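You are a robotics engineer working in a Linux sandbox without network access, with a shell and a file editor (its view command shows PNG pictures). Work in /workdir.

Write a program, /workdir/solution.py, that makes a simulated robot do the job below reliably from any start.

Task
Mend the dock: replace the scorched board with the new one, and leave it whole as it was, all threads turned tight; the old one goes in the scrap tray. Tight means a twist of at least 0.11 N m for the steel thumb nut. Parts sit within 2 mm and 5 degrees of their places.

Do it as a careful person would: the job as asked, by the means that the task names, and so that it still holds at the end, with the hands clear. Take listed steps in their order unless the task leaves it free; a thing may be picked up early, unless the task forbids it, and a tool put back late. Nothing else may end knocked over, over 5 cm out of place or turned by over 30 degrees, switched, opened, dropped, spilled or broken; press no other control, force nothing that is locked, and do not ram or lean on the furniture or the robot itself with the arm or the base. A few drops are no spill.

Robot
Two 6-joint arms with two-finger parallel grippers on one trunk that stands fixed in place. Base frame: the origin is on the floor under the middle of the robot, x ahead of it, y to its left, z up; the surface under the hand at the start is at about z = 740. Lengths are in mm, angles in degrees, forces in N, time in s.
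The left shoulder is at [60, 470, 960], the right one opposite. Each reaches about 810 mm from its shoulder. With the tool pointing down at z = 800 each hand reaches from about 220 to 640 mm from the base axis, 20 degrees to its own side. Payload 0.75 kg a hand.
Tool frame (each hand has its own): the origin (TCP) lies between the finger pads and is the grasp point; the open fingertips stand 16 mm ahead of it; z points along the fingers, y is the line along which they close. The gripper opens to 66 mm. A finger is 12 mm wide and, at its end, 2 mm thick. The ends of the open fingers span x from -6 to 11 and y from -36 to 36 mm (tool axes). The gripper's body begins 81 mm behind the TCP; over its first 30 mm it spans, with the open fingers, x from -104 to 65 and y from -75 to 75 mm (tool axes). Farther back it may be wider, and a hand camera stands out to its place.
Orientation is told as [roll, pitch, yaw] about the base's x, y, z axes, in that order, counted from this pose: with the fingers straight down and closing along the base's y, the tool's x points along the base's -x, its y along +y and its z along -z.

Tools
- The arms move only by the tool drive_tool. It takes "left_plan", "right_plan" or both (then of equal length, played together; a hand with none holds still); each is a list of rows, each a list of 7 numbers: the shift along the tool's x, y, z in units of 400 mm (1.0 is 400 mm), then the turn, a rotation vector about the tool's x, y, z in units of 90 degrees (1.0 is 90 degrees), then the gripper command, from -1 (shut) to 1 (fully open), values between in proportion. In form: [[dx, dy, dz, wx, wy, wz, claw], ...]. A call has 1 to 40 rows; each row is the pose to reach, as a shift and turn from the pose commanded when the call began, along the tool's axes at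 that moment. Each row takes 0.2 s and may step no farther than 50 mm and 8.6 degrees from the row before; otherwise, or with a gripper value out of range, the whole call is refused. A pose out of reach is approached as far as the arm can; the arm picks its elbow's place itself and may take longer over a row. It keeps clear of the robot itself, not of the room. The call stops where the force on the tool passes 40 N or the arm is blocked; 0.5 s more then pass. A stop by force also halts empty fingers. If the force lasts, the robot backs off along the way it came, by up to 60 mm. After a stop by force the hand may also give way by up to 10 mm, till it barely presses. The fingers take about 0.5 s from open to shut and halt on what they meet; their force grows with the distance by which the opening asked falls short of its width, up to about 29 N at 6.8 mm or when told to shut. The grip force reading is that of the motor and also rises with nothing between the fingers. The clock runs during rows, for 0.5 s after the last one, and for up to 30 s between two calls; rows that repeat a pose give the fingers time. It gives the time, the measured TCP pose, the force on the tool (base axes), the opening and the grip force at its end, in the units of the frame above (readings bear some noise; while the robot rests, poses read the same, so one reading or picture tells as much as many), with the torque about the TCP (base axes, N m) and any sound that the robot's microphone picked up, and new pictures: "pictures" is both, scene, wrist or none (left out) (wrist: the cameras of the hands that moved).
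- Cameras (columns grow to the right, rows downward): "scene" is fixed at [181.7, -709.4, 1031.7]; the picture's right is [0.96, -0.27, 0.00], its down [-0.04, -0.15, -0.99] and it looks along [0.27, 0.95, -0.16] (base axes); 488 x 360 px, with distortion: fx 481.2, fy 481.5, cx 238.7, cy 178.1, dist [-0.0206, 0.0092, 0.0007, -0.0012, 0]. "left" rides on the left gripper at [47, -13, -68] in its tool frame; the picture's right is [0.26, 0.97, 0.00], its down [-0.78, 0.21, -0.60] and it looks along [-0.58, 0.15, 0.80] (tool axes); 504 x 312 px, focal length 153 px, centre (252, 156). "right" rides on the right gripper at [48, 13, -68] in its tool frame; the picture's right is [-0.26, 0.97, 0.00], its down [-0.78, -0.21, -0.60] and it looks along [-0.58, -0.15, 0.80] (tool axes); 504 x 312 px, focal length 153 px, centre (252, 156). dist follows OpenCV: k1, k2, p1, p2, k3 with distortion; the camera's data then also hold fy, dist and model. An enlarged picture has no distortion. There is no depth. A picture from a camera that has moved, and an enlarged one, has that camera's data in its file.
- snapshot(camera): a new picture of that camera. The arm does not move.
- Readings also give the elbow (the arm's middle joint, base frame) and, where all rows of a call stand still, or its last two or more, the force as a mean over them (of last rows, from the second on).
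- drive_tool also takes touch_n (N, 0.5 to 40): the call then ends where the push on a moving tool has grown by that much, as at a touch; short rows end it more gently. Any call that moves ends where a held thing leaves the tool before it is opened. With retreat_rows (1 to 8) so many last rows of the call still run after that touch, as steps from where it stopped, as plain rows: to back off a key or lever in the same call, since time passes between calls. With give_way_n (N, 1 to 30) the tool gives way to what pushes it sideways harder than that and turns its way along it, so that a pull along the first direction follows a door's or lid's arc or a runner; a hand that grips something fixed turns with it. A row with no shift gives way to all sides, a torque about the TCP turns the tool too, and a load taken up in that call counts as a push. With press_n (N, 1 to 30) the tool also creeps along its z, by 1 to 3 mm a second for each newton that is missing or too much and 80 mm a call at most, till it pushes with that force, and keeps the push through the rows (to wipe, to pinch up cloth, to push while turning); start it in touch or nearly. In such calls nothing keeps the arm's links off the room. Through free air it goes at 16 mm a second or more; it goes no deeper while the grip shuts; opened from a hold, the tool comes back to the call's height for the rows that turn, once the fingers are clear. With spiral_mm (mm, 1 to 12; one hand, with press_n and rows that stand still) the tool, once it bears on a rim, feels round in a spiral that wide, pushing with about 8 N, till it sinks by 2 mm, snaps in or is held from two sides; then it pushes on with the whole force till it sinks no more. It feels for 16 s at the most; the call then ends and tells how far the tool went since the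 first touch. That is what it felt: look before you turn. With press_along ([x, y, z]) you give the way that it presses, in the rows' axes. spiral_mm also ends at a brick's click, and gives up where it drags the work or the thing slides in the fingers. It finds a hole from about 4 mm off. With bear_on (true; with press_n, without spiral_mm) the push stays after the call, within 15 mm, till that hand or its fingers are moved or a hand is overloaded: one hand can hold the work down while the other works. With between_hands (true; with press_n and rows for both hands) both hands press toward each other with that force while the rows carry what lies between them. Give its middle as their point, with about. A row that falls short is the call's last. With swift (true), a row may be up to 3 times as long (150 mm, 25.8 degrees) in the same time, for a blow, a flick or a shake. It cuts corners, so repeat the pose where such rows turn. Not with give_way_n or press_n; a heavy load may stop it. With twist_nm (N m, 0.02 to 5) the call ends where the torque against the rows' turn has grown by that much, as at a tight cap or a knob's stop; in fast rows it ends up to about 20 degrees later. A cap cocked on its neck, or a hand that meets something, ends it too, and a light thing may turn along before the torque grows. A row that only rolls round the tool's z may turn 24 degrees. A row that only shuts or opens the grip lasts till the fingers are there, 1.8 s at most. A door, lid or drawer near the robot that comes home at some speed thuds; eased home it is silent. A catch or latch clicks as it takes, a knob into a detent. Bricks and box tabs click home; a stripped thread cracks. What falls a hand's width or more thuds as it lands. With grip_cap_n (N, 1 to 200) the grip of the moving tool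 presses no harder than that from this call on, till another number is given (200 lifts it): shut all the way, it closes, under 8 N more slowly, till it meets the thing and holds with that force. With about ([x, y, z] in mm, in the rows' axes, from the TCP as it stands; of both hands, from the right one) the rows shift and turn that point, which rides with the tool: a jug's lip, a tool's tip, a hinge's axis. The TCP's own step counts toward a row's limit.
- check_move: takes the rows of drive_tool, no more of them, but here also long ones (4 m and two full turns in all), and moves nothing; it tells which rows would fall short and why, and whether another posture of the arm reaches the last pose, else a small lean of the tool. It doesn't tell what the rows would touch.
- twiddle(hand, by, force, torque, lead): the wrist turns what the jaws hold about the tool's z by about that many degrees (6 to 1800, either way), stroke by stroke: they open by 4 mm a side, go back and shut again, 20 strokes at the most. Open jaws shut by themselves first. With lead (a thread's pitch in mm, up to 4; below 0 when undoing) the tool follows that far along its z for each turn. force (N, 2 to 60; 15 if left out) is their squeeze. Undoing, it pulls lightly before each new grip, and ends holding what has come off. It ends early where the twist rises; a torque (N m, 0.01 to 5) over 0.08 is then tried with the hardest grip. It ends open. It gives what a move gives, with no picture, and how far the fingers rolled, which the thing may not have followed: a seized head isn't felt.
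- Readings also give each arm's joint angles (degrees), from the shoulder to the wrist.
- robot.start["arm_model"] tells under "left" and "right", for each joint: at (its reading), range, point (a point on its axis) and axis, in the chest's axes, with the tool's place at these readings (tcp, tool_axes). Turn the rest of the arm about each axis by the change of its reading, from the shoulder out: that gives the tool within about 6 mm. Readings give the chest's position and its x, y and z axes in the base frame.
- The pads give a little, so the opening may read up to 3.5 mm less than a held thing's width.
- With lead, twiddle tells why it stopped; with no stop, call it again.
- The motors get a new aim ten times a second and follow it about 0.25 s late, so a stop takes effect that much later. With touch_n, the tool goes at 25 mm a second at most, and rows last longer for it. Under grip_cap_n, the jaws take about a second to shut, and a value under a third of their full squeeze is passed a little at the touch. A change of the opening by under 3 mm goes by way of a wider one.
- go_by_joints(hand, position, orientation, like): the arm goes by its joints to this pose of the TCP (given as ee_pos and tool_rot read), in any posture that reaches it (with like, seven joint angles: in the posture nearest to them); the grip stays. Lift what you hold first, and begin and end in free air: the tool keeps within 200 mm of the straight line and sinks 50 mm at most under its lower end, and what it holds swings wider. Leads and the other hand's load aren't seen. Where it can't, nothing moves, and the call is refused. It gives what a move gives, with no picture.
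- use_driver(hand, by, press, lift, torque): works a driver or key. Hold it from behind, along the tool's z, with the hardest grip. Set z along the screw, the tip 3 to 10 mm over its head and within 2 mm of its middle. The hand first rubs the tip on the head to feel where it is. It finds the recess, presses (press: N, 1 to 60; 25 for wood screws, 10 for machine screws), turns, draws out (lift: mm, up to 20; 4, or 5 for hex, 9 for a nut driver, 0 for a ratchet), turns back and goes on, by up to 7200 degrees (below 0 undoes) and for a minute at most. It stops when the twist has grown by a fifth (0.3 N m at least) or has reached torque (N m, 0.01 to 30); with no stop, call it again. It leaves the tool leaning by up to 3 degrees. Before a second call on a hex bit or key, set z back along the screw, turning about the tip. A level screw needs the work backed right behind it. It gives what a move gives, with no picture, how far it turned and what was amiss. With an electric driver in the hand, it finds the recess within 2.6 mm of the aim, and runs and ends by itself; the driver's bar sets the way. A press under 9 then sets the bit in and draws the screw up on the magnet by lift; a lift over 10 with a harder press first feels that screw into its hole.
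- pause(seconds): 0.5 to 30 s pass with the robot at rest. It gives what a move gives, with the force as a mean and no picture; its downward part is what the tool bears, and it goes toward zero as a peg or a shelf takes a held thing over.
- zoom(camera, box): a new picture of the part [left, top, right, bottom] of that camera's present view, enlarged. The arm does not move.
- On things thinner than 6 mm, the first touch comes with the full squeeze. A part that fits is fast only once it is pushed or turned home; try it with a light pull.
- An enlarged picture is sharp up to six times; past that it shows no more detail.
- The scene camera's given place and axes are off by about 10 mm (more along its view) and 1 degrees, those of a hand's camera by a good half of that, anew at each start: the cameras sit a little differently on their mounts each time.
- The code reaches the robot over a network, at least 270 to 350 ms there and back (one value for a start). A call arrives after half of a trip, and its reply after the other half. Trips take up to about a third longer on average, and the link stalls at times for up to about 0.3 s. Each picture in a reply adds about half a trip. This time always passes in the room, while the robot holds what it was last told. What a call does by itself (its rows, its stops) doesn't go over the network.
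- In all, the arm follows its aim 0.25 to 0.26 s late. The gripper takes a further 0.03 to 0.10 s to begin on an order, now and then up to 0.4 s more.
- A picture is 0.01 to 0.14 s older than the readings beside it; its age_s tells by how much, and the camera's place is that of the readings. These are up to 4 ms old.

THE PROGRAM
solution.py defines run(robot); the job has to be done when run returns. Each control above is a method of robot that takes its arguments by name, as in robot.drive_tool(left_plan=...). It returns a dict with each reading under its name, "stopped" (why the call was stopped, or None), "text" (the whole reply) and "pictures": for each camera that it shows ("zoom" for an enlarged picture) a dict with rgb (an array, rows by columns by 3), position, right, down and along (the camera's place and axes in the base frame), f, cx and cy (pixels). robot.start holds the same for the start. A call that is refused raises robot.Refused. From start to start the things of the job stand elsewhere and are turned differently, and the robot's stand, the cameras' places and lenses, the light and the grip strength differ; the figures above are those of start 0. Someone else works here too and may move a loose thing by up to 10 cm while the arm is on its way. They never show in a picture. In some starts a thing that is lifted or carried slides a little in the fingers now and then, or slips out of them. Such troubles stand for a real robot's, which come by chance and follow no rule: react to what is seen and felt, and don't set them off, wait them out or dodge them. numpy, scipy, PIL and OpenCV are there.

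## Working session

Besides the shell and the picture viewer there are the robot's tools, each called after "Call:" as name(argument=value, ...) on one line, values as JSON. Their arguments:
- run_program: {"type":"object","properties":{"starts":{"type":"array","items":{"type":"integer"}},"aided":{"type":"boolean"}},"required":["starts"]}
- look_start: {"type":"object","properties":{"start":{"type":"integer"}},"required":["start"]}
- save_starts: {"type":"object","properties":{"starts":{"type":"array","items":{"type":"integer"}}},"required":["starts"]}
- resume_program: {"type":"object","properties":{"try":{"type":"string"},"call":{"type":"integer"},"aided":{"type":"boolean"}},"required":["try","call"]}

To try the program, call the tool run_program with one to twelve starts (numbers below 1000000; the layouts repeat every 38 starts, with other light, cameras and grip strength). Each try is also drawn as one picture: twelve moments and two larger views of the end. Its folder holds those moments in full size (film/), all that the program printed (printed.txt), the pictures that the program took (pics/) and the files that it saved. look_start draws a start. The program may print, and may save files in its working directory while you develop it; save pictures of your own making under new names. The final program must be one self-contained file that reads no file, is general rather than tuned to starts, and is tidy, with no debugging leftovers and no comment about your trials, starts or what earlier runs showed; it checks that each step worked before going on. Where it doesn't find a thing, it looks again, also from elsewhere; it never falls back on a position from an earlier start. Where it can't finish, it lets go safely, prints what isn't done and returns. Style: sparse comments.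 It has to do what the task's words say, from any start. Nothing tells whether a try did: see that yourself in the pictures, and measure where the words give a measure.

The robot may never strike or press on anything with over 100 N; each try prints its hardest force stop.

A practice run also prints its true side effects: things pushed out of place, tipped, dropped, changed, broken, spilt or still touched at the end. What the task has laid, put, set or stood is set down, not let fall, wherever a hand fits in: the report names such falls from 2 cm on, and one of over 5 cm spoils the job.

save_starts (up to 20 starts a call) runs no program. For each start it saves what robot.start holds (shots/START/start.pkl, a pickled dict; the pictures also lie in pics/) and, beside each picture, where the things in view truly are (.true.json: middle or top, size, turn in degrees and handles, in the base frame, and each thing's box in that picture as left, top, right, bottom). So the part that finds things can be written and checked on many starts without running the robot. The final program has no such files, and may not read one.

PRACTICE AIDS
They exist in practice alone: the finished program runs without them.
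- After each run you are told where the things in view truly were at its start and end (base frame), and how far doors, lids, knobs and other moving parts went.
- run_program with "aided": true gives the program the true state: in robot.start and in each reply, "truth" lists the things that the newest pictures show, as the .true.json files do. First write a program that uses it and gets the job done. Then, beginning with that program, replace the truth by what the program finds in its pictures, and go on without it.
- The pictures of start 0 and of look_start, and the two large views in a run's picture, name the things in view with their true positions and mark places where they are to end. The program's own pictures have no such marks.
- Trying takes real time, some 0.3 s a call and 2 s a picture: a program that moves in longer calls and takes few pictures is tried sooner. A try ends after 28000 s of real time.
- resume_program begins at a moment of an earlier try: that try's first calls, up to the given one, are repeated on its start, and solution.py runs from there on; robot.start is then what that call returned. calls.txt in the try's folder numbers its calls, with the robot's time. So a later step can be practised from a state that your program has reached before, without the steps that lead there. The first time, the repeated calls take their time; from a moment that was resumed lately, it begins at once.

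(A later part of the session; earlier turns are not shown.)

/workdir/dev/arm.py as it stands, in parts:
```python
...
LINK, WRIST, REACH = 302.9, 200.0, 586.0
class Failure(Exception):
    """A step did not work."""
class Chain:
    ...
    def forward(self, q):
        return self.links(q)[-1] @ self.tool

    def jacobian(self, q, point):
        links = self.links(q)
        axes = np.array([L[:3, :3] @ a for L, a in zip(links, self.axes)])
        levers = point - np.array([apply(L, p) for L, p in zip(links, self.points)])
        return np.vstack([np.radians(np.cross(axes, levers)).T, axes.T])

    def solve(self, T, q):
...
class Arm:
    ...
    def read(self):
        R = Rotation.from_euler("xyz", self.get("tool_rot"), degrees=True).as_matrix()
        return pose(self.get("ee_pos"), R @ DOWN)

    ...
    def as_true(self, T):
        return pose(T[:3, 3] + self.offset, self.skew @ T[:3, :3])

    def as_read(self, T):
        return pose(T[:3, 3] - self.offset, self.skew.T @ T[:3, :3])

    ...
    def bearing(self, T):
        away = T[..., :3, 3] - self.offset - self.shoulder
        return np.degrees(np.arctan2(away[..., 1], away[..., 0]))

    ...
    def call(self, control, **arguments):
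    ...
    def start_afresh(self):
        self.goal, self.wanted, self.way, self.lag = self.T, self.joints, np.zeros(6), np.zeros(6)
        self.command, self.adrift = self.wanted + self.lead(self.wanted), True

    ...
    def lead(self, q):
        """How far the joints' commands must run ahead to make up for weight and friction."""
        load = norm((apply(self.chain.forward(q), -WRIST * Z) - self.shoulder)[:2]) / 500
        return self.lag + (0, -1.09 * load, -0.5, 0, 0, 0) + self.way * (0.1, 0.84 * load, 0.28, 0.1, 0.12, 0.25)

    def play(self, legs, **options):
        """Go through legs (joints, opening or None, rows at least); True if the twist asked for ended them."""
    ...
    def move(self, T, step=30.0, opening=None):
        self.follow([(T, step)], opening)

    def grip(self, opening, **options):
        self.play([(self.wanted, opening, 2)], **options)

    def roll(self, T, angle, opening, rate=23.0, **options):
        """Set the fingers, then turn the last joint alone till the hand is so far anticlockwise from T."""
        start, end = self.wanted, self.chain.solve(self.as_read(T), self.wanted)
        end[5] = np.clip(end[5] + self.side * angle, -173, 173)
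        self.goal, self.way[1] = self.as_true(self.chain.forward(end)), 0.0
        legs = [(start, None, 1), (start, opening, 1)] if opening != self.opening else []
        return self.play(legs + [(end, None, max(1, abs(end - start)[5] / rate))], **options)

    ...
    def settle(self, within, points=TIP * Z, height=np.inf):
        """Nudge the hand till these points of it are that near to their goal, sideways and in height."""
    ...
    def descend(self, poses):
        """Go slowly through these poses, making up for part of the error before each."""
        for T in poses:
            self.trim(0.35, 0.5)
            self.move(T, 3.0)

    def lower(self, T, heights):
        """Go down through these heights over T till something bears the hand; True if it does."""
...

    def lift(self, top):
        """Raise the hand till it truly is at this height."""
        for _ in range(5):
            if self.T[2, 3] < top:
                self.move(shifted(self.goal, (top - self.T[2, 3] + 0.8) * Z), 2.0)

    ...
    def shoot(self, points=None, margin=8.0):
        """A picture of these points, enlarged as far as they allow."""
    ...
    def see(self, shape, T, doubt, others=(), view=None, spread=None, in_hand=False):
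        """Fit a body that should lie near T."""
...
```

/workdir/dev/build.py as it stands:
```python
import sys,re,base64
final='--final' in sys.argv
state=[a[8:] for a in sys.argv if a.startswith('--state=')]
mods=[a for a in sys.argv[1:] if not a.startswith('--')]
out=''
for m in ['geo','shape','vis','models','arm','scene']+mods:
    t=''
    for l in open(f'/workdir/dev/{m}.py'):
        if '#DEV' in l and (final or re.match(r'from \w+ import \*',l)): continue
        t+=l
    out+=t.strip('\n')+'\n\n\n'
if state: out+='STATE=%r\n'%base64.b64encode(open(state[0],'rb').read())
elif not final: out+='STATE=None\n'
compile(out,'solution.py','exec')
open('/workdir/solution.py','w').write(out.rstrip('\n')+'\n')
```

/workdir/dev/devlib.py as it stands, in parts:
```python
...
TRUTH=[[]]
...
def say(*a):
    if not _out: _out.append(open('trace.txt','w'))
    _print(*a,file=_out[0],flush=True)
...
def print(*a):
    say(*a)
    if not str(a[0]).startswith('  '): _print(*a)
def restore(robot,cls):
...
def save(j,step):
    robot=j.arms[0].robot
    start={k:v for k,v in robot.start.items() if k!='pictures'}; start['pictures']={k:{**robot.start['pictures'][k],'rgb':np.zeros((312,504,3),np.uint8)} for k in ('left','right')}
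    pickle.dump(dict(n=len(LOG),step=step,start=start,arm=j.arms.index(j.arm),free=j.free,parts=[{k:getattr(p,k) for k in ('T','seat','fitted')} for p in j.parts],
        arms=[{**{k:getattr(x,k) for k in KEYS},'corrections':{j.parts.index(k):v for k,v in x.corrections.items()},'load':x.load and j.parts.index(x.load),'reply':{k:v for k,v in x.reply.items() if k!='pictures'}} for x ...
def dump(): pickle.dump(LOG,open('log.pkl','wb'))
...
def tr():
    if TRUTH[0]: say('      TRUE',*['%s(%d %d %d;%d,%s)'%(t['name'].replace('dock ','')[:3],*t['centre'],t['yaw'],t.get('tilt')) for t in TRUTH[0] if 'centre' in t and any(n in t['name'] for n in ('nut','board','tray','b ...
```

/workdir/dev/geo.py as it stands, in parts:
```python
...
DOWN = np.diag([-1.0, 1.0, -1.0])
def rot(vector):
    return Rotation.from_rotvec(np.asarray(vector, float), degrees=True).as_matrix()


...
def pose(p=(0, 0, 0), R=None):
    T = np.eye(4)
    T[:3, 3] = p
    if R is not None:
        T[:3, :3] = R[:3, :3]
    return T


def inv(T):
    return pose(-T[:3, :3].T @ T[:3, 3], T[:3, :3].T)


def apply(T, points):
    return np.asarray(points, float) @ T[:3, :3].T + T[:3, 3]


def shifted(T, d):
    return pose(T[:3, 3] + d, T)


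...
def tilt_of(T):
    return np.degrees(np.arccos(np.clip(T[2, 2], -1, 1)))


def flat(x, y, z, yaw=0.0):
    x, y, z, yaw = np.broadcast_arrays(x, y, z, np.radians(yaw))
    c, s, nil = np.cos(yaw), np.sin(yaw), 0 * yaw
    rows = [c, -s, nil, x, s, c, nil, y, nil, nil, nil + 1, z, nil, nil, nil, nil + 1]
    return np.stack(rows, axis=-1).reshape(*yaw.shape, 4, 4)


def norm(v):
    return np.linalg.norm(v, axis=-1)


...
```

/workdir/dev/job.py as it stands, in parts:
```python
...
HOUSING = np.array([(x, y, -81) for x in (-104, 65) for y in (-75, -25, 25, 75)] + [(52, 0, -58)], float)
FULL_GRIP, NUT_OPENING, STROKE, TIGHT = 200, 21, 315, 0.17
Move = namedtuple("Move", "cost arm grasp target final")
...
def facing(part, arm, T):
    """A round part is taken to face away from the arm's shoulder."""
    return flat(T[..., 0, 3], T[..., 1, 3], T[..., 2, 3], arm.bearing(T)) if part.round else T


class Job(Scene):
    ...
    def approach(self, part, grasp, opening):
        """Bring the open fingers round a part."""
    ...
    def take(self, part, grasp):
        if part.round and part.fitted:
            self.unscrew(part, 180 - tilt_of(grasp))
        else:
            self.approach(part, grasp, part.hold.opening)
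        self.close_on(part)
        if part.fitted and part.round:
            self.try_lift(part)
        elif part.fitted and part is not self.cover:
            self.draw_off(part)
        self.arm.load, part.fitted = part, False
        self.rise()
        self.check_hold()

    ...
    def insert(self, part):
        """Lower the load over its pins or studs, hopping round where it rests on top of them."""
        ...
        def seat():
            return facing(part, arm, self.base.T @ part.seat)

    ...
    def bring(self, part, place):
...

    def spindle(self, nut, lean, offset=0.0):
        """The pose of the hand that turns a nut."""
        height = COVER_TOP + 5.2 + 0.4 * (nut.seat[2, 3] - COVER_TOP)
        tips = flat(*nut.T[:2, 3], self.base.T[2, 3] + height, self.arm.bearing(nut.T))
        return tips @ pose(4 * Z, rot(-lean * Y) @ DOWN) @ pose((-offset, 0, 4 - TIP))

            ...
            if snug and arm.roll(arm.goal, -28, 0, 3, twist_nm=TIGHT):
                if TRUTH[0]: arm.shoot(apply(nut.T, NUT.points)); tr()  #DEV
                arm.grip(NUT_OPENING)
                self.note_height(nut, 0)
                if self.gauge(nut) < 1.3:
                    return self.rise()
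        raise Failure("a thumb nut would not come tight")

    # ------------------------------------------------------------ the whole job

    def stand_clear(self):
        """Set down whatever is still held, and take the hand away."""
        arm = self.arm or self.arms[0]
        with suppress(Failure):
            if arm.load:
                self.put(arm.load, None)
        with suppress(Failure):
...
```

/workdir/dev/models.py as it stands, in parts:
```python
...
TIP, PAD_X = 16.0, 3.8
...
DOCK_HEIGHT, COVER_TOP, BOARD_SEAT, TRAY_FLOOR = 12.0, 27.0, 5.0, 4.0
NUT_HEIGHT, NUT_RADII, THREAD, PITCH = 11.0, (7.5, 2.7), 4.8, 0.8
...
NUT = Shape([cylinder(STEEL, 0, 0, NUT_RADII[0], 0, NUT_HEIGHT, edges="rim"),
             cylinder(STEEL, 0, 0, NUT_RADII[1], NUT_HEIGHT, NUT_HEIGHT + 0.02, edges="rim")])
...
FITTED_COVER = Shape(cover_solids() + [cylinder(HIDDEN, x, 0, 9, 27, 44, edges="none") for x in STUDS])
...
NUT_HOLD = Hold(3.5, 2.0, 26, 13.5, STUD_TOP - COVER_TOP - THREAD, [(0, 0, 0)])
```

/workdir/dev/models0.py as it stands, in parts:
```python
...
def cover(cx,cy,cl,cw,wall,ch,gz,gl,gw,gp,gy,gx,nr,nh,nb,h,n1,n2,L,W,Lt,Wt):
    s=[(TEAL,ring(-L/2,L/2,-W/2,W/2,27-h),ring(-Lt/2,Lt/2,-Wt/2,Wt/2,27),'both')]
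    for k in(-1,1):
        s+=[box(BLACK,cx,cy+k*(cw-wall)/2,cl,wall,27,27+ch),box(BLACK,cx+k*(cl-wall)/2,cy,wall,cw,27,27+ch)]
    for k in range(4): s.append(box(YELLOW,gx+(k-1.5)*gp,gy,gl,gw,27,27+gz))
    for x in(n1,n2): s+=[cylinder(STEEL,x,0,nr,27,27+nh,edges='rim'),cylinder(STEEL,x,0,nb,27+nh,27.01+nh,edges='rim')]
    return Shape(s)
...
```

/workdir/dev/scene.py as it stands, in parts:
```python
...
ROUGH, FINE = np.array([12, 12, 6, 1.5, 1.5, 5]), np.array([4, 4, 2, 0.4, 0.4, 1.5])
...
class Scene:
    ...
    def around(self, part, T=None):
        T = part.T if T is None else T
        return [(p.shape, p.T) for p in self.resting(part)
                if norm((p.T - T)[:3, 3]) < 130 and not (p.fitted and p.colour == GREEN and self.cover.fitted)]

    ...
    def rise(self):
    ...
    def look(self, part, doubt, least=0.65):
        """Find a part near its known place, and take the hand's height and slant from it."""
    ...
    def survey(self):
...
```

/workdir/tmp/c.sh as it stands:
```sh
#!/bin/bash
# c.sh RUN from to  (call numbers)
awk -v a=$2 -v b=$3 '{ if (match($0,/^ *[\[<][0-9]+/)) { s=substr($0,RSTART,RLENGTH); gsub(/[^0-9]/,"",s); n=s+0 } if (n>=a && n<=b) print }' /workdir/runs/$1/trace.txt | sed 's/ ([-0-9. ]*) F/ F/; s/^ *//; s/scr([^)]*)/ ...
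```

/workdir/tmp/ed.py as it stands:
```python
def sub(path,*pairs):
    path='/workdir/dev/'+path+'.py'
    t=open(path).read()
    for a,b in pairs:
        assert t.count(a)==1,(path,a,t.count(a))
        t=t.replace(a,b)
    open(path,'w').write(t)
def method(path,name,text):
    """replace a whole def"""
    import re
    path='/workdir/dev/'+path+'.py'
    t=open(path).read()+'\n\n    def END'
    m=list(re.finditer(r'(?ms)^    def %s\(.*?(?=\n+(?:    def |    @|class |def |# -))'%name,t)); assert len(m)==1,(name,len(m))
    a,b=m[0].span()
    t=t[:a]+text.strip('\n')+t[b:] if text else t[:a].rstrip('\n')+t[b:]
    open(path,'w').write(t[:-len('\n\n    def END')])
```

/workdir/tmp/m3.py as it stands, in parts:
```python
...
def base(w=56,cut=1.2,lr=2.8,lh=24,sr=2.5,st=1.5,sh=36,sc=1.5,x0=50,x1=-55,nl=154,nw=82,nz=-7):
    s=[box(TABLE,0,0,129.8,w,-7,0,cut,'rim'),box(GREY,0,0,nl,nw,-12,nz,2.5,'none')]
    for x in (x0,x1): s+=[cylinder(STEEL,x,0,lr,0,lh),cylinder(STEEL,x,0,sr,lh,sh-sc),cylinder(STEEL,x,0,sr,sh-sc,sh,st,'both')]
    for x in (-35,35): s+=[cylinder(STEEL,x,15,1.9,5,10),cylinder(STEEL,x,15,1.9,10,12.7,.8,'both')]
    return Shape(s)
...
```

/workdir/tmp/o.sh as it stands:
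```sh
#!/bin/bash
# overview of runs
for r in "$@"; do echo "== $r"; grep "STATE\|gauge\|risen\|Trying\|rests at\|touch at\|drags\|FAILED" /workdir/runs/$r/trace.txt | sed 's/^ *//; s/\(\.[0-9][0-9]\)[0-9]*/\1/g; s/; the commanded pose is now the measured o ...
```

```bash
cd /workdir; ls runs | tail -20; ls runs/035_start9 | head -30; tmp/o.sh 035_start9 035_start19 031_start9 031_start19 027_start0; tmp/c.sh 035_start9 115 175
```

```text
024_start0
024_start19
024_start22
024_start9
025_start0
025_start9
026_start0
026_start9
027_start0
028_start0
029_start0
030_start0
031_start19
031_start9
032_start9
033_start9
034_start9
035_start19
035_start9
036_start9
calls.txt
film
film.png
log.pkl
pics
printed.txt
solution.py
state_115.pkl
state_139.pkl
state_178.pkl
state_42.pkl
trace.txt
== 035_start9
 S42:1 t54.6
gauge 4.9|risen [ 0.14 -0.36 0.24]|touch at 0.5| S115:2 t207.3
Trying again: the right arm fell short (stopped in row 16 (right hand): the held thing left the tool).| S139:2 t257.1
gauge 3.2|Trying again: a thumb nut was not seen on its stud.| S178:2 t346.5
FAILED take off the second thumb nut the thumb nut is nowhere to be seen|
== 035_start19
 S43:1 t56.0
Trying again: something holds the left hand off its place.| S86:1 t130.1
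FAILED take off the first thumb nut the cover is nowhere to be seen|
== 031_start9
 S43:1 t55.2
gauge 4.7|risen 0.5|touch at -0.1| S101:2 t186.0
Trying again: the fingers slid off a thumb nut.| S131:2 t236.6
gauge 4.3|risen 5.7|Trying again: a thumb nut was still on its thread.| S188:2 t353.1
gauge 4.4|risen 7.0|Trying again: a thumb nut was still on its thread.| S227:2 t414.2
Trying again: the right arm fell short (stopped in row 8 (right hand): the held thing left the tool).| S242:2 t437.5
Trying again: the fingers slid off a thumb nut.| S278:2 t495.6
Trying again: the cover could not be made out.| S283:2 t502.1
Trying again: the cover could not be made out.| S287:2 t508.3
Trying again: the cover could not be made out.| S291:2 t513.7
FAILED take off the second thumb nut too many tries with the thumb nut failed|
== 031_start19
 S43:1 t56.1
Trying again: the left arm fell short (stopped in row 6 (left hand): the held thing left the tool).| S69:1 t97.9
gauge 4.5|risen 4.5|Trying again: a thumb nut was still on its thread.| S120:1 t206.7
Trying again: the fingers met something beside the thumb nut.| S133:1 t223.7
Trying again: the left arm fell short (stopped in row 16 (left hand): the held thing left the tool).| S148:1 t247.7
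gauge 4.4|risen 8.4|Trying again: a thumb nut was still on its thread.| S184:1 t306.6
Trying again: the left arm fell short (stopped in row 16 (left hand): the held thing left the tool).| S200:1 t333.1
Trying again: the cover could not be made out.| S207:1 t342.1
Trying again: the cover could not be made out.| S211:1 t348.0
FAILED take off the first thumb nut too many tries with the thumb nut failed|
== 027_start0
Trying again: the new board was not where it had been.| S284:5 t462.3
rests at [5.88 5.19] |rests at [5.91 6.19] [2.18 0. 0. ]|rests at [6.11 6.13] [-2.18 0. 0. ]|rests at [5.98 5.66] [1.09 1.89 0. ]|rests at [6.56 6.25] [-1.09 -1.89 0. ]|rests at [5.67 6.12] [-1.09 1.89 0. ]|rests at [5.83 6.04] [ 1.09 -1.89 0. ]|Trying again: the new board would not go on.| S421:5 t631.2
touch at 0.1|rests at [0.45 0.63] | S477:6 t708.4
rests at [0.49 1.09] | S526:7 t778.9
rests at [3.35] |rests at [3.37] [1.64 0. 0. ]|rests at [-0.74] [-1.64 0. 0. ]|gauge 1.9|gauge -0.6| S663:8 t1010.8
rests at [-0.74] |gauge 0.8|gauge -0.9| S743:9 t1155.7

<115> NUT 0.99 0.97 at (453.2 -224.9 739.9) 31.7 tilt 0.0 moved (0.5 -0.3 -0.1) (-0.0 0.0 -0.0)
STATE 115 2 207.3
TRUE new(320 12 748;143,0) cov(480 -55 768;-90,0) ste(480 0 784;-90,0) ste(453 -224 745;-125,0) bas(480 -55 766;-90,0) 
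STEP take off the second thumb nut
plan cover right cost 2.4 lean 12 [ 358. -160.  740.] -90 True
plan thumb nut right cost 4.3 lean 14 [ 406. -288.  740.] 28 True
[116] 210.8 r (454.6 -222.6 815.2) e(1.0 1.5 -0.8) F(0.4 0.3 -3.6) Tz 0.01 q7 0.4 gap 25.7
[117] 213.4 r (460.3 -21.5 836.7) e(-3.0 1.3 0.3) F(-5.2 -6.3 0.2) Tz 0.0 q7 0.3 gap 20.6
<118> FITTED_COVER 0.95 0.93 at (479.9 -55.6 751.9) -90.9 tilt 0.3 moved (-1.4 4.0 -0.1) (-0.0 0.3 -0.4)
[119] 215.7 r (480.2 0.5 818.7) e(-2.6 -0.8 0.0) F(-6.9 -7.4 0.5) Tz 0.03 q7 0.3 gap 20.6
[120] 217.3 r (482.1 2.3 807.3) e(-0.8 1.0 0.6) F(1.1 0.9 1.9) Tz 0.03 q7 0.3 gap 20.6
<121> FITTED_COVER 0.97 0.97 at (479.6 -55.4 751.9) -90.7 tilt 0.3 moved (-0.7 0.1 -0.1) (0.2 0.2 0.1)
[122] 219.4 r (480.9 1.8 802.4) e(-1.3 0.7 -0.3) F(0.8 0.4 2.5) Tz 0.01 q7 0.2 gap 20.6
[123] 220.7 r (480.2 0.8 795.3) e(-2.1 -0.3 -3.4) F(-3.7 -3.7 1.3) Tz 0.04 q7 0.2 gap 20.6
<124> NUT 0.94 0.91 at (480.6 -0.4 778.9) -90.7 tilt 0.0 moved (0.0 0.3 -0.1) (-0.0 0.0 0.0)
[125] 222.3 r (480.0 0.5 793.3) e(-2.2 -0.9 -4.4) F(-5.8 -6.9 1.9) Tz 0.0 q7 0.2 gap 20.6
[126] 223.4 r (479.8 1.5 791.7) e(-2.4 0.1 -6.0) F(4.5 3.7 -1.0) Tz -0.02 q7 0.1 gap 20.6
[127] 224.5 r (480.3 1.2 791.9) e(-1.9 -0.2 -5.8) F(0.0 -0.4 -2.2) Tz 0.0 q7 0.0 gap 20.6
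[128] 225.6 r (480.9 1.5 792.2) e(-1.3 0.0 -5.5) F(4.2 5.9 -1.3) Tz 0.01 q7 0.0 gap 20.6
[129] 227.1 r (482.3 1.9 788.5) e(0.1 0.5 -0.2) F(-1.9 -2.7 1.6) Tz -0.03 q7 0.0 gap 20.6
[130] 228.4 r (483.0 2.9 786.5) e(0.8 1.4 1.9) F(0.5 0.7 0.7) Tz 0.01 q7 0.0 gap 20.6
[131] 229.5 r (482.4 2.0 785.8) e(0.2 0.6 1.1) F(2.7 3.4 -0.4) Tz -0.01 q7 0.0 gap 20.6
[132] 230.8 r (482.6 1.9 784.3) e(0.4 0.5 -0.4) F(4.5 4.6 -1.2) Tz 0.0 q7 33.4 gap 20.6
[133] 234.1 r (479.7 3.0 784.8) e(-2.5 1.6 0.1) F(2.5 4.4 3.5) Tz -0.03 q7 -32.7 gap 13.1
[134] 236.2 r (482.6 1.0 784.7) e(0.4 -0.4 -0.0) F(-1.0 -2.2 -0.8) Tz -0.01 q7 33.5 gap 21.1
[135] 239.6 r (479.7 2.6 784.9) e(-2.5 1.2 0.2) F(-1.7 -2.6 0.2) Tz -0.03 q7 -32.9 gap 13.9
[136] 243.1 r (482.0 1.0 786.2) e(0.8 0.8 1.8) F(3.7 4.5 -2.9) Tz 0.0 q7 157.2 gap 20.8
[137] 247.6 r (481.1 0.9 785.6) e(-0.0 0.6 1.2) F(-1.8 -2.7 0.4) Tz 0.02 q7 -157.5 gap 13.9
[138] 251.9 r (482.0 1.1 786.0) e(0.8 0.8 1.3) F(4.1 2.7 -0.3) Tz 0.04 q7 157.4 gap 21.8
[139] 257.1 r (488.0 -3.4 792.5) e(6.9 -3.7 7.8) F(4.3 4.2 0.6) Tz -0.02 q7 -129.4 gap 0.0 stopped in row 16: the held thing left the tool
Trying again: the right arm fell short (stopped in row 16: the held thing left the tool; the commanded pose is now the measured one).
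TRUE new(320 12 748;143,0) cov(480 -54 768;-90,0) ste(480 1 786;-132,0) ste(453 -224 745;-125,0) bas(480 -54 766;-90,0) 
STATE 139 2 257.1
TRUE new(320 12 748;143,0) cov(480 -54 768;-90,0) ste(480 1 786;-132,0) ste(453 -224 745;-125,0) bas(480 -54 766;-90,0) 
[140] 259.0 r (487.9 -3.0 792.7) e(-0.1 0.3 0.2) F(0.4 1.1 -0.4) Tz 0.0 q7 -129.4 gap 26.0
[141] 260.9 r (485.3 -2.7 810.3) e(-2.8 0.7 -5.7) F(0.7 1.4 -3.6) Tz -0.01 q7 -129.4 gap 26.0
[142] 262.0 r (485.1 -3.1 808.5) e(-0.2 -0.4 -1.8) F(5.7 5.9 -0.7) Tz 0.0 q7 -129.4 gap 26.0
plan cover right cost 2.5 lean 12 [ 358. -160.  740.] -90 True
plan thumb nut right cost 4.4 lean 14 [ 390. -288.  740.] 29 True
[143] 263.5 r (485.7 -2.4 816.2) e(0.4 0.3 0.2) F(1.8 2.7 -1.7) Tz 0.03 q7 -129.4 gap 26.0
[144] 266.4 r (462.9 -18.6 835.2) e(0.6 -0.0 -1.3) F(4.7 4.9 -1.6) Tz 0.0 q7 0.4 gap 25.0
<145> FITTED_COVER 0.95 0.93 at (480.3 -55.3 752.2) -91.2 tilt 0.2 moved (0.4 0.3 0.2) (-0.2 -0.2 -0.5)
[146] 269.1 r (481.9 1.2 816.9) e(-1.0 -0.6 -2.1) F(-6.6 -7.2 -0.5) Tz 0.0 q7 0.4 gap 25.0
[147] 270.7 r (481.5 1.6 806.1) e(-1.4 -0.2 -0.9) F(1.3 0.7 0.9) Tz -0.02 q7 0.4 gap 24.1
<148> FITTED_COVER 0.98 0.98 at (479.4 -54.8 752.2) -91.1 tilt 0.2 moved (-0.6 0.1 0.2) (0.2 0.1 0.2)
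[149] 273.2 r (479.8 0.6 798.8) e(-2.5 -1.2 -4.3) F(-5.2 -6.6 0.2) Tz -0.02 q7 0.4 gap 22.0
[150] 275.0 r (480.6 1.3 796.9) e(-1.7 -0.4 -2.2) F(-7.1 -8.0 1.6) Tz 0.01 q7 0.4 gap 25.0
<151> NUT 0.97 0.95 at (481.1 0.1 779.9) -91.1 tilt 0.0 moved (0.4 0.2 -0.1) (-0.0 0.0 -0.0)
[152] 276.7 r (480.9 1.8 796.3) e(-1.7 -0.1 -1.8) F(-6.9 -8.0 0.5) Tz 0.0 q7 0.3 gap 21.5
[153] 277.8 r (482.0 2.6 795.9) e(-0.7 0.6 -2.2) F(2.1 3.2 -1.1) Tz -0.02 q7 0.3 gap 21.5
[154] 279.2 r (483.0 1.8 789.1) e(0.4 -0.2 0.0) F(-2.5 -2.7 1.4) Tz -0.03 q7 -0.4 gap 21.5
[155] 280.5 r (483.6 1.9 787.2) e(0.9 -0.1 2.1) F(-3.6 -4.9 1.4) Tz 0.0 q7 -0.4 gap 21.5
[156] 281.7 r (483.2 1.8 783.4) e(0.5 -0.2 -1.7) F(4.3 3.3 0.4) Tz -0.02 q7 0.0 gap 21.5
[157] 284.4 r (482.8 1.2 786.7) e(1.2 0.4 2.0) F(4.6 4.6 -2.7) Tz 0.0 q7 157.1 gap 21.5
[158] 285.6 r (481.1 -0.6 782.0) e(-0.5 -1.3 -2.7) F(3.2 4.4 -0.7) Tz 0.03 q7 157.6 gap 21.5
[159] 286.6 r (480.8 -0.7 782.1) e(-0.8 -1.4 -2.6) F(1.1 2.7 -3.8) Tz -0.02 q7 157.7 gap 21.5
[160] 287.7 r (481.1 -0.1 784.0) e(-0.5 -0.8 -0.7) F(0.8 0.7 -1.9) Tz 0.02 q7 157.7 gap 21.5
[161] 292.4 r (481.2 1.3 784.1) e(-0.4 0.5 -0.6) F(3.6 3.5 0.0) Tz -0.01 q7 -157.4 gap 14.0
[162] 296.7 r (481.9 1.7 786.6) e(0.3 1.0 1.7) F(2.4 3.8 -1.0) Tz 0.03 q7 157.3 gap 22.0
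[163] 301.4 r (481.7 1.5 785.9) e(0.1 0.7 0.9) F(3.9 5.0 -0.8) Tz 0.0 q7 -157.4 gap 14.0
[164] 305.9 r (482.6 2.8 790.4) e(1.0 2.0 5.2) F(2.3 3.7 -0.1) Tz -0.01 q7 157.2 gap 23.0
[165] 307.2 r (481.6 1.0 784.8) e(-0.0 0.3 -0.4) F(-1.6 -2.0 0.0) Tz 0.02 q7 157.8 gap 23.0
[166] 311.9 r (481.0 1.4 786.1) e(-0.6 0.6 0.9) F(2.5 1.2 0.7) Tz 0.0 q7 -157.0 gap 14.0
[167] 316.3 r (482.1 2.7 788.7) e(0.4 1.9 3.2) F(0.0 -0.3 -0.9) Tz -0.01 q7 157.6 gap 23.0
[168] 317.7 r (481.4 1.0 784.9) e(-0.3 0.3 -0.6) F(2.0 3.2 0.8) Tz 0.01 q7 157.8 gap 23.0
[169] 322.4 r (481.3 1.0 786.8) e(-0.3 0.2 1.3) F(-0.3 -0.4 0.2) Tz -0.02 q7 -157.3 gap 14.0
[170] 326.8 r (482.5 2.1 791.5) e(0.9 1.4 5.7) F(-2.7 -3.1 0.1) Tz -0.01 q7 157.7 gap 23.9
[171] 328.0 r (481.6 0.8 784.5) e(-0.0 0.1 -1.3) F(-7.0 -7.9 0.6) Tz 0.0 q7 157.8 gap 23.9
[172] 333.2 r (480.7 1.1 785.1) e(-0.9 0.3 -0.7) F(2.2 3.2 1.0) Tz -0.03 q7 -157.4 gap 13.4
[173] 337.5 r (481.3 -1.0 784.2) e(-0.3 -1.7 -1.9) F(-3.6 -3.7 -0.4) Tz 0.0 q7 157.2 gap 24.5
[174] 338.7 r (481.7 -0.3 785.2) e(0.1 -1.1 -0.9) F(3.8 5.0 -1.1) Tz -0.02 q7 157.7 gap 24.5
[175] 343.6 r (480.4 2.2 785.9) e(-1.2 1.4 -0.2) F(3.3 4.4 0.8) Tz 0.05 q7 -157.2 gap 13.4
```

View /workdir/start0/pics/000_scene.png

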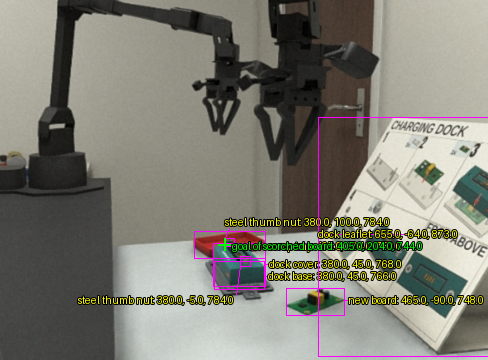

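```bash
cd /workdir/dev; cat e19.py; grep -l twiddle e*.py; grep -n twiddle e*.py | head; cat ../runs/036_start9/calls.txt | sed -n '110,122p' | cut -c1-200; cat ../tmp/j.py
```

```text
def run(robot):
    job, done = restore(robot, Job)
    try:
        arm=job.arm; g=26/33-1
        arm.grip(26); arm.move(shifted(arm.goal,40*Z),4); arm.move(shifted(arm.goal,-5*Z),4); arm.way[:]=0; arm.roll(job.spindle(job.nuts[1],14)@pose(-35*Z),0,26)
        say('STILL')
        for k in range(60): arm.call('drive_tool',right_plan=[[0,0,0,0,0,0,g]]*5)
        say('PAUSE')
        for k in range(30): arm.call('pause',seconds=2)
        say('GRIP')
        for k in range(20): arm.call('drive_tool',right_plan=[[0,0,0,0,0,0,(26 if k%2 else 14)/33-1]]*2)
        say('SLOW')
        for k in range(30): arm.call('drive_tool',right_plan=[[0,0,0,0,0,(1 if k%2 else -1)*j*.05,g] for j in range(1,9)])
        say('TINY')
        for k in range(30): arm.call('drive_tool',right_plan=[[0,0,0,0,0,(1 if k%2 else -1)*j*.005,g] for j in range(1,9)])
        say('FAST')
        for k in range(30): arm.call('drive_tool',right_plan=[[0,0,0,0,0,(1 if k%2 else -1)*j*.25,g] for j in range(1,6)])
        say('FASTSTILL')
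        for k in range(30): arm.call('drive_tool',right_plan=[[0,0,0,0,0,(1 if k%2 else -1)*min(j,5)*.25,g] for j in range(1,14)])
    finally:
        dump()
e1.py
e1.py:35:        a.call('twiddle',hand='left',by=-360,lead=-0.8); a.resync()
e1.py:38:        a.call('twiddle',hand='left',by=-1800,lead=-0.8); a.resync()
110 199.8 s zoom
111 201.3 s drive_tool
112 202.4 s drive_tool
113 203.9 s drive_tool
114 205.3 s drive_tool
115 206.6 s drive_tool
116 207.7 s drive_tool
117 208.9 s drive_tool
118 210.1 s drive_tool
119 213.5 s drive_tool
120 215.6 s drive_tool
121 216.8 s drive_tool
122 218.0 s drive_tool
import sys; sys.path.insert(0,'/workdir/dev')
from dbg import *
from arm import Chain, TIP
L=load(sys.argv[1])
st=pickle.load(open(sorted(glob.glob(f'/workdir/runs/*/state_*.pkl'))[-1],'rb'))['start']
C={n:Chain(st,n) for n in ('left','right')}
for a in sys.argv[2:]:
    x,y=map(int,a.split('-')); q0=None
    for i in range(x-1,y):
        l=L[i]
        if l[0]=='drive_tool':
            d=l[6]; q=C[l[1]].solve(d['reading'],d['wanted'])
            if q0 is None: q0=d['wanted']
            e=apply(l[4],TIP*Z)-apply(l[5],TIP*Z); r=unit((l[4][:3,3]-C[l[1]].points[1])*(1,1,0))
            print(i+1,'q',(q-q0)[:5],'c',(d['command']-q0)[:5],'e rad %.1f tan %.1f z %.1f'%(e@r,e@np.cross(Z,r),e[2]))
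    print()
```

```bash
cd /workdir; head -3 runs/036_start9/trace.txt; head -5 runs/036_start9/calls.txt; sed -n '113,119p' runs/035_start9/calls.txt; sed -n 25,41p dev/e1.py; ls runs | head -8; grep -i -h "twiddle\|rolled\|stroke" runs/00[1-3]*/printed.txt | head -20 | cut -c1-400
```

```text
  [132] 238.6 r (480.4 2.0 792.6) e(-1.6 2.0 7.4) (0.4 0.0 0.7) F(1.3 1.6 -0.7) Tz -0.02 q7 -158.2 gap 26.0
  [133] 241.5 r (479.2 -0.7 823.7) e(-2.8 -0.7 -1.6) (-0.5 0.4 0.8) F(0.8 1.2 -2.7) Tz -0.02 q7 -158.2 gap 26.0
  [134] 242.8 r (480.3 -0.3 821.7) e(-1.7 -0.3 1.4) (-0.1 0.2 0.8) F(4.8 5.0 0.1) Tz 0.02 q7 -158.2 gap 26.0
1 1.0 s go_by_joints
2 3.9 s drive_tool
3 5.0 s go_by_joints
4 7.9 s drive_tool
5 10.1 s drive_tool
113 204.9 s drive_tool
114 207.3 s drive_tool
115 207.7 s zoom
116 210.8 s drive_tool
117 213.4 s drive_tool
118 213.7 s zoom
119 215.7 s drive_tool
    a.settle(shifted(G,14*Z)); look(search=10)
    def nut():
        g=inv(a.T)@N
        v=a.shoot(apply(g,NUT.points),10)
        F=fit([v],NUT,g,a.hand()+[(COVER,inv(a.T)@D)],spread=(1,1,5,.1,.1,.1),reaches=(20,14,8,5,3,2))
        print('nut',F.score,F.count,(a.T@F.T-N)[:3,3], F.T[:3,3],[t for t in LOG[-1][3]['truth'] or [] if 'nut' in t['name']])
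    nut()
    a.move(G,step=3); nut()
    a.move(opening=0,rows=4); nut()
    for k in range(3):
        a.call('twiddle',hand='left',by=-360,lead=-0.8); a.resync()
        look(COVER,10); nut()
    for k in range(3):
        a.call('twiddle',hand='left',by=-1800,lead=-0.8); a.resync()
        look(COVER,10); nut()
        if a.gap<16: break
    a.move(shifted(a.T,25*Z),step=3); N=N@pose(30*Z); nut(); look(COVER,10)
002_start1
004_start2
005_start24
006_start0
006_start38
007_start0
007_start16
007_start26grep: runs/00[1-3]*/printed.txt: No such file or directory
```

```bash
cd /workdir/dev; cat > e20.py <<'EOF'
def gbj(arm,q):
    T = arm.chain.forward(q)
    angles = Rotation.from_matrix(T[:3, :3] @ DOWN).as_euler("xyz", degrees=True)
    arm.command=q
    arm.call("go_by_joints", hand=arm.name, position=T[:3, 3].tolist(), orientation=angles.tolist(), like=np.insert(q, 2, 0).tolist())
def run(robot):
    job, done = restore(robot, Job)
    try:
        arm=job.arm; g=26/33-1
        arm.grip(26); arm.move(shifted(arm.goal,40*Z),4); arm.move(shifted(arm.goal,-5*Z),4); arm.way[:]=0
        for lean in (14,22):
            T=shifted(job.spindle(job.nuts[1],lean),35*Z)
            arm.move(T,4); arm.roll(T,0,26)
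            say('GBJ',lean)
            for k in range(24):
                q=arm.command.copy(); q[5]=(150 if k%2 else -150)*(1 if k<12 else np.random.rand()); arm.wanted=np.r_[arm.wanted[:5],q[5]]; arm.goal=arm.as_true(arm.chain.forward(arm.wanted))
                gbj(arm,q)
            say('ROWS',lean)
            for k in range(24):
                arm.roll(T,60 if k%2 else -60,26)
    finally:
        dump()
EOF
python3 build.py devlib job e20 --state=../runs/031_start9/state_131.pkl
```

```text
(no output)
```

Call:
resume_program(try="031_start9", call=131, aided=true)

```text
start 9: the program ran to its end; ended at 529 s after 103 calls; force stops 0; side effects: none; picture: runs/037_start9/film.png
truly, at the start (base frame, mm): new board middle [320.0, 12.0, 748.0], turned 143.0 degrees; dock cover middle [480.0, -55.0, 768.0], turned -90.0 degrees; steel thumb nut middle [480.0, 0.0, 784.0], turned -90.0 degrees; steel thumb nut middle [480.0, -105.0, 784.0], turned -90.0 degrees; scrap tray top [609.0, 37.0, 744.0], turned -77.0 degrees; dock base middle [480.0, -55.0, 766.0], turned -90.0 degrees; scrap tray middle [609.0, 37.0, 750.0], turned -77.0 degrees
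truly, at the end (base frame, mm): new board middle [320.0, 12.0, 748.0], turned 143.0 degrees; dock cover middle [480.0, -56.0, 768.0], turned -90.0 degrees; steel thumb nut middle [480.0, 0.0, 785.0], turned 26.0 degrees; steel thumb nut middle [454.0, -225.0, 745.0], turned 77.0 degrees; scrap tray top [609.0, 37.0, 744.0], turned -77.0 degrees; dock base middle [480.0, -55.0, 766.0], turned -90.0 degrees; scrap tray middle [609.0, 37.0, 750.0], turned -77.0 degrees; dock leaflet middle [840.0, -95.0, 873.0], turned -97.0 degrees
```

```bash
cd /workdir; awk '/GBJ|ROWS/{print; next} {for(i=1;i<=NF;i++) if($i ~ /^e\(/) printf "%s %s %s %s| ", $2,$i,$(i+1),$(i+2)}' runs/037_start9/trace.txt | fold -w 220
```

```text
238.6 e(-1.6 2.0 7.4)| 241.5 e(-2.8 -0.7 -2.2)| 242.8 e(-2.5 -1.5 -0.4)| 245.2 e(-1.3 0.4 4.0)| 246.6 e(-0.7 -0.5 3.8)| GBJ 14
249.6 e(-1.0 -1.1 2.9)| 254.4 e(-1.6 -0.1 3.3)| 259.3 e(-1.0 -0.4 4.1)| 264.2 e(-0.4 -0.3 4.0)| 269.3 e(-1.7 -1.0 2.8)| 274.2 e(-1.1 -0.5 2.5)| 279.1 e(-0.7 -0.3 3.7)| 284.1 e(-0.6 -0.1 3.5)| 288.9 e(-1.0 -0.9 1.7)| 293.
9 e(-1.1 -0.7 0.6)| 298.8 e(-0.7 -0.8 2.8)| 303.7 e(-0.8 -0.2 2.1)| 307.1 e(-0.9 -1.0 2.7)| 310.4 e(-0.6 -0.5 2.4)| 313.8 e(-1.2 -1.3 2.0)| 317.1 e(-0.7 -0.7 1.7)| 320.7 e(-0.5 -0.3 2.5)| 323.8 e(-0.7 -0.5 2.8)| 327.1 e(
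-0.6 -0.6 2.1)| 330.4 e(-0.5 -1.1 3.0)| 334.0 e(-0.4 -0.8 2.8)| 336.7 e(-0.9 -0.8 1.9)| 339.1 e(-0.9 -0.9 2.4)| 341.3 e(-0.9 -0.6 2.5)| ROWS 14
343.0 e(-1.0 -0.7 3.0)| 345.3 e(-0.4 -0.0 2.1)| 347.4 e(-0.7 -1.0 1.0)| 349.5 e(-0.6 -0.7 2.9)| 351.6 e(-0.5 -0.6 4.4)| 353.8 e(-0.8 0.1 5.1)| 356.1 e(-2.1 -2.2 -0.6)| 358.2 e(-0.6 -0.9 3.3)| 360.4 e(-0.4 -0.3 4.3)| 362.
5 e(-0.6 -0.1 5.8)| 364.6 e(-0.9 -0.8 3.1)| 366.8 e(-1.1 -1.7 2.5)| 368.9 e(-1.3 -1.6 2.4)| 371.2 e(-1.2 -1.1 1.1)| 373.4 e(-1.4 -1.0 4.1)| 375.6 e(-0.3 -0.6 2.9)| 377.8 e(-1.5 -0.8 1.3)| 379.9 e(-0.3 0.0 5.4)| 382.1 e(-
0.6 -0.3 4.7)| 384.2 e(-0.8 -0.8 2.0)| 386.3 e(-0.3 -0.4 4.9)| 388.5 e(-0.2 -1.0 3.2)| 390.7 e(-1.6 -1.7 -0.1)| 392.8 e(-1.0 -1.2 0.1)| 394.5 e(-1.9 -1.4 -2.1)| 395.6 e(-1.7 -2.0 -3.6)| GBJ 22
398.5 e(-2.2 -2.6 -3.5)| 403.5 e(-2.5 -2.4 -2.8)| 408.4 e(-1.6 -1.9 -1.7)| 413.4 e(-2.2 -1.7 -1.5)| 418.4 e(-2.4 -1.8 -1.8)| 423.3 e(-1.5 -2.1 -1.7)| 428.2 e(-2.0 -1.8 -1.2)| 433.2 e(-1.9 -2.0 -1.2)| 438.1 e(-1.7 -1.3 -0
.1)| 443.0 e(-1.3 -1.7 -0.3)| 448.0 e(-1.5 -0.9 0.1)| 452.9 e(-1.3 -1.3 0.1)| 456.2 e(-1.5 -2.0 -0.3)| 458.7 e(-2.0 -1.4 -0.2)| 461.0 e(-1.9 -1.9 -0.1)| 462.3 e(-1.7 -1.1 0.0)| 463.7 e(-2.0 -1.4 -0.2)| 465.2 e(-1.7 -1.5 
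-0.1)| 467.8 e(-1.4 -1.3 0.1)| 470.6 e(-2.2 -1.9 -0.2)| 472.9 e(-2.0 -1.3 0.0)| 474.8 e(-1.0 -2.3 0.0)| 476.3 e(-1.2 -1.2 0.3)| 478.4 e(-1.3 -2.4 0.3)| ROWS 22
479.5 e(-1.5 -2.0 0.4)| 481.6 e(-1.7 -1.6 -0.3)| 483.7 e(-2.0 -2.0 -0.4)| 485.8 e(-2.0 -2.5 -0.8)| 487.9 e(-1.7 -1.8 0.1)| 490.2 e(-1.2 -1.9 -0.3)| 492.3 e(-1.6 -1.8 0.8)| 494.5 e(0.1 -1.5 1.2)| 496.7 e(-0.9 -2.0 0.5)| 4
98.8 e(-0.7 -2.1 -0.0)| 500.8 e(-1.8 -2.0 -0.3)| 502.9 e(-1.3 -2.6 -0.3)| 505.0 e(-1.5 -1.9 -0.6)| 507.3 e(-2.2 -2.2 -1.0)| 509.3 e(-2.3 -2.3 -1.4)| 511.4 e(-1.2 -2.5 -0.8)| 513.5 e(-2.5 -2.8 -2.1)| 515.6 e(-2.3 -2.0 -0.
8)| 517.7 e(-2.7 -2.0 -0.6)| 519.9 e(-1.6 -2.0 -0.1)| 522.0 e(-2.3 -1.8 -1.3)| 524.2 e(-1.8 -2.5 -0.8)| 526.4 e(-1.7 -2.2 -0.6)| 528.5 e(-1.8 -2.1 -0.4)| 
```

```bash
cd /workdir/tmp; cp ../dev/job.py job_v2.py; cp ../dev/arm.py arm_v2.py; cat > e.py <<'EOF'
from ed import *
method('arm','anchor','''
    def glide(self, q):
        """Go to these joints by an absolute move, in which the arm shakes less than in rows."""
        self.goal, self.wanted, self.command = self.as_true(self.chain.forward(q)), q, q + self.lead(q)
        T = self.chain.forward(self.command)
        angles = Rotation.from_matrix(T[:3, :3] @ DOWN).as_euler("xyz", degrees=True)
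        self.call("go_by_joints", hand=self.name, position=T[:3, 3].tolist(), orientation=angles.tolist(),
                  like=np.insert(self.command, 2, 0).tolist())
        self.adrift = False
        if self.reply["stopped"]:
            self.start_afresh()
            raise Failure(f"the {self.name} arm fell short ({self.reply['stopped']})")

    def anchor(self):
        """Make the commanded pose known, by an absolute move to where the hand is."""
        self.start_afresh()
        self.glide(self.wanted)
''')
method('arm','roll','''
    def spun(self, T, angle, plumb=False):
        """The pose so far anticlockwise from T: about the hand's axis, or by waist and wrist about the plumb line."""
        T, used = self.as_read(T), [0, 3, 5]
        q = self.chain.solve(T, self.wanted)
        J = self.chain.jacobian(q, apply(T, (TIP - 4) * Z))[:, used]
        rates = np.linalg.lstsq(np.vstack([J[:3], self.skew @ J[3:]]), np.r_[0, 0, 0, Z], rcond=None)[0]
        q[used] += angle * (rates if plumb else self.side * Z)
        q[5] = np.clip(q[5], -172, 172)
        return self.as_true(self.chain.forward(q))

    def twist(self, T, rows, torque):
        """Turn slowly to T; True if the torque grew by this much on the way."""
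        self.goal = T
        return self.play([(self.chain.solve(self.as_read(T), self.wanted), None, rows)], twist_nm=torque)
''')
t=open('../dev/job.py').read()
a=t.index('    def spindle('); b=t.index('    # ------------------------------------------------------------ the whole job')
t=t[:a]+'''    def spindle(self, nut, offset=0.0):
        """The pose of the hand that turns a nut, leaning no more than keeps the elbow well bent."""
        arm, above = self.arm, nut.seat[2, 3] - COVER_TOP
        for lean in range(30):
            height = COVER_TOP + 3.5 + 0.07 * lean + 0.4 * above
            tips = flat(*nut.T[:2, 3], self.base.T[2, 3] + height, arm.bearing(nut.T))
            hand = tips @ pose(4 * Z, rot(-lean * Y) @ DOWN) @ pose((-offset, 0, 4 - TIP))
            if norm(apply(arm.as_read(hand), -WRIST * Z) - arm.shoulder) < 562 + lean:
                break
        return hand

    def reach_for(self, nut):
        if norm((self.arm.T - self.spindle(nut))[:3, 3]) > 10:
            self.approach(nut, inv(facing(nut, self.arm, nut.T)) @ shifted(self.spindle(nut), 8 * Z), NUT_OPENING)

    def wind_back(self, hand):
        """Let go of a nut and turn the hand above this pose, where the open fingers clear the cover's frame."""
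        arm = self.arm
        if arm.opening != NUT_OPENING:
            arm.grip(NUT_OPENING)
        arm.lift(hand[2, 3] + 8, 3)
        if arm.adrift:
            arm.anchor()
        arm.move(shifted(hand, 10 * Z))

    def note_height(self, nut, height):
        nut.seat[2, 3] = COVER_TOP + np.clip(height, 0, THREAD)
        nut.T = flat(*nut.T[:2, 3], (self.base.T @ nut.seat)[2, 3])

    def turn_left(self, nut, height):
        """The turn, anticlockwise and in whole faces of the nut, that should bring it to this height."""
        return FACE * round((height + COVER_TOP - nut.seat[2, 3]) / PITCH * 360 / FACE)

    def gauge(self, nut):
        """How far a nut stands above the cover."""
        self.wind_back(self.spindle(nut))
        self.look(self.cover, FINE)
        found = self.arm.see(NUT, nut.T, (4, 4, 4, 0.3, 0.3, 0.01), self.around(nut))
        print("    gauge %.1f of %.1f" % ((found.T - self.base.T)[2, 3] - COVER_TOP, nut.seat[2, 3] - COVER_TOP)); tr()  #DEV
        if found.merit < 0.6:
            raise Failure("a thumb nut was not seen on its stud")
        nut.T = flat(*found.T[:2, 3], nut.T[2, 3])
        return (found.T - self.base.T)[2, 3] - COVER_TOP

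    def stroke(self, nut, angle, torque=None):
        """Turn a nut anticlockwise in one grip: a light one, or a hard one up to a torque; True if that was met."""
        arm, short = self.arm, abs(angle) <= 2 * FACE
        hand = self.spindle(nut, NUT_HOLD.offset if short else 0.0)
        start = arm.spun(hand, -angle / 2, short)
        self.wind_back(start)
        arm.descend([shifted(start, 3 * Z), start])
        arm.settle(0.8, height=1.0)
        arm.way[1] = 0.15
        arm.grip(0, grip_cap_n=FULL_GRIP if torque else LIGHT_GRIP)
        end, met = arm.spun(hand, angle / 2, short), False
        if torque:
            met = arm.twist(end, abs(angle) / 3, torque)
        else:
            arm.glide(arm.chain.solve(arm.as_read(end), arm.wanted))
        if TRUTH[0]: arm.shoot(apply(nut.T, NUT.points), 60); print("    stroke", angle, "lean %.0f" % (180 - tilt_of(hand))); tr()  #DEV
        if abs(arm.gap - nut.hold.gap) > 3:
            raise Failure("the fingers slid off a thumb nut")
        self.note_height(nut, nut.seat[2, 3] - COVER_TOP + PITCH * angle / 360)
        return met

    def unscrew(self, nut):
        """End with the nut in the grip: let go at the thread's end, it may catch again."""
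        self.reach_for(nut)
        for _ in range(4):
            while nut.seat[2, 3] < COVER_TOP + 0.15:
                self.stroke(nut, FACE, 0.6)
            while (angle := self.turn_left(nut, THREAD - 0.1)) > 0:
                self.stroke(nut, min(angle, STROKE))
            height = self.gauge(nut)
            if height > THREAD - 1.2:
                return self.stroke(nut, 2 * FACE)
            self.note_height(nut, height)
        raise Failure("a thumb nut would not come undone")

    def try_lift(self, nut):
        """Lift a nut a little, and put it back if the dock comes along."""
        arm, down = self.arm, self.arm.goal
        arm.lift(arm.T[2, 3] + 3)
        dock = arm.see(FITTED_COVER, self.cover.T, (4, 4, 4, 2, 3, 1.5))
        dragged = ((dock.T - self.cover.T) @ nut.seat)[:3, 3]
        print("    risen", dragged); tr()  #DEV
        if dock.merit > 0.65 and dragged[2] > 2:
            arm.lower(shifted(down, -dragged * (1, 1, 0)), np.arange(3, -8, -2.0))
            raise Failure("a thumb nut was still on its thread")

    def screw(self, nut):
        self.reach_for(nut)
        for _ in range(3):
            self.stroke(nut, -2 * FACE)
            while (angle := self.turn_left(nut, 0)) < 0:
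                self.stroke(nut, max(angle, -STROKE))
            height = self.gauge(nut)
            if height < 1.0:
                return self.tighten(nut)
            self.note_height(nut, height)
        raise Failure("a thumb nut would not run down its thread")

    def tighten(self, nut):
        for _ in range(16):
            if self.stroke(nut, -FACE, TIGHT):
                self.stroke(nut, -FACE, 1.5 * TIGHT)
                if self.gauge(nut) < 1.3:
                    return self.rise()
        raise Failure("a thumb nut would not come tight")

'''+t[b:]
open('../dev/job.py','w').write(t)
sub('job',('FULL_GRIP, NUT_OPENING, STROKE, TIGHT = 200, 21, 315, 0.17','FULL_GRIP, LIGHT_GRIP, NUT_OPENING, FACE, STROKE, TIGHT = 200, 5, 22, 45, 315, 0.14'),
 ('self.unscrew(part, 180 - tilt_of(grasp))','self.unscrew(part)'))
sub('arm',('def lift(self, top):','def lift(self, top, beyond=0.8):'),('(top - self.T[2, 3] + 0.8) * Z), 2.0)','(top - self.T[2, 3] + beyond) * Z), 1.2 + beyond)'))
EOF
python3 e.py; cd ../dev; cat > e21.py <<'EOF'
def run(robot):
    job, done = restore(robot, Job)
    try:
        job.done=done
        if not done: job.survey(); save(job,1)
        nut=max(job.nuts,key=lambda n:n.fitted*min(norm((n.T[:3,3]-a.shoulder)[:2]) for a in job.arms))
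        job.bring(nut,None); save(job,done)
        job.bring(nut,job.base); save(job,done)
    except Failure as failure:
        print("FAILED", failure)
    finally:
        dump()
EOF
python3 build.py devlib job e21; python3 -V
```

```text
Python 3.13.15
```

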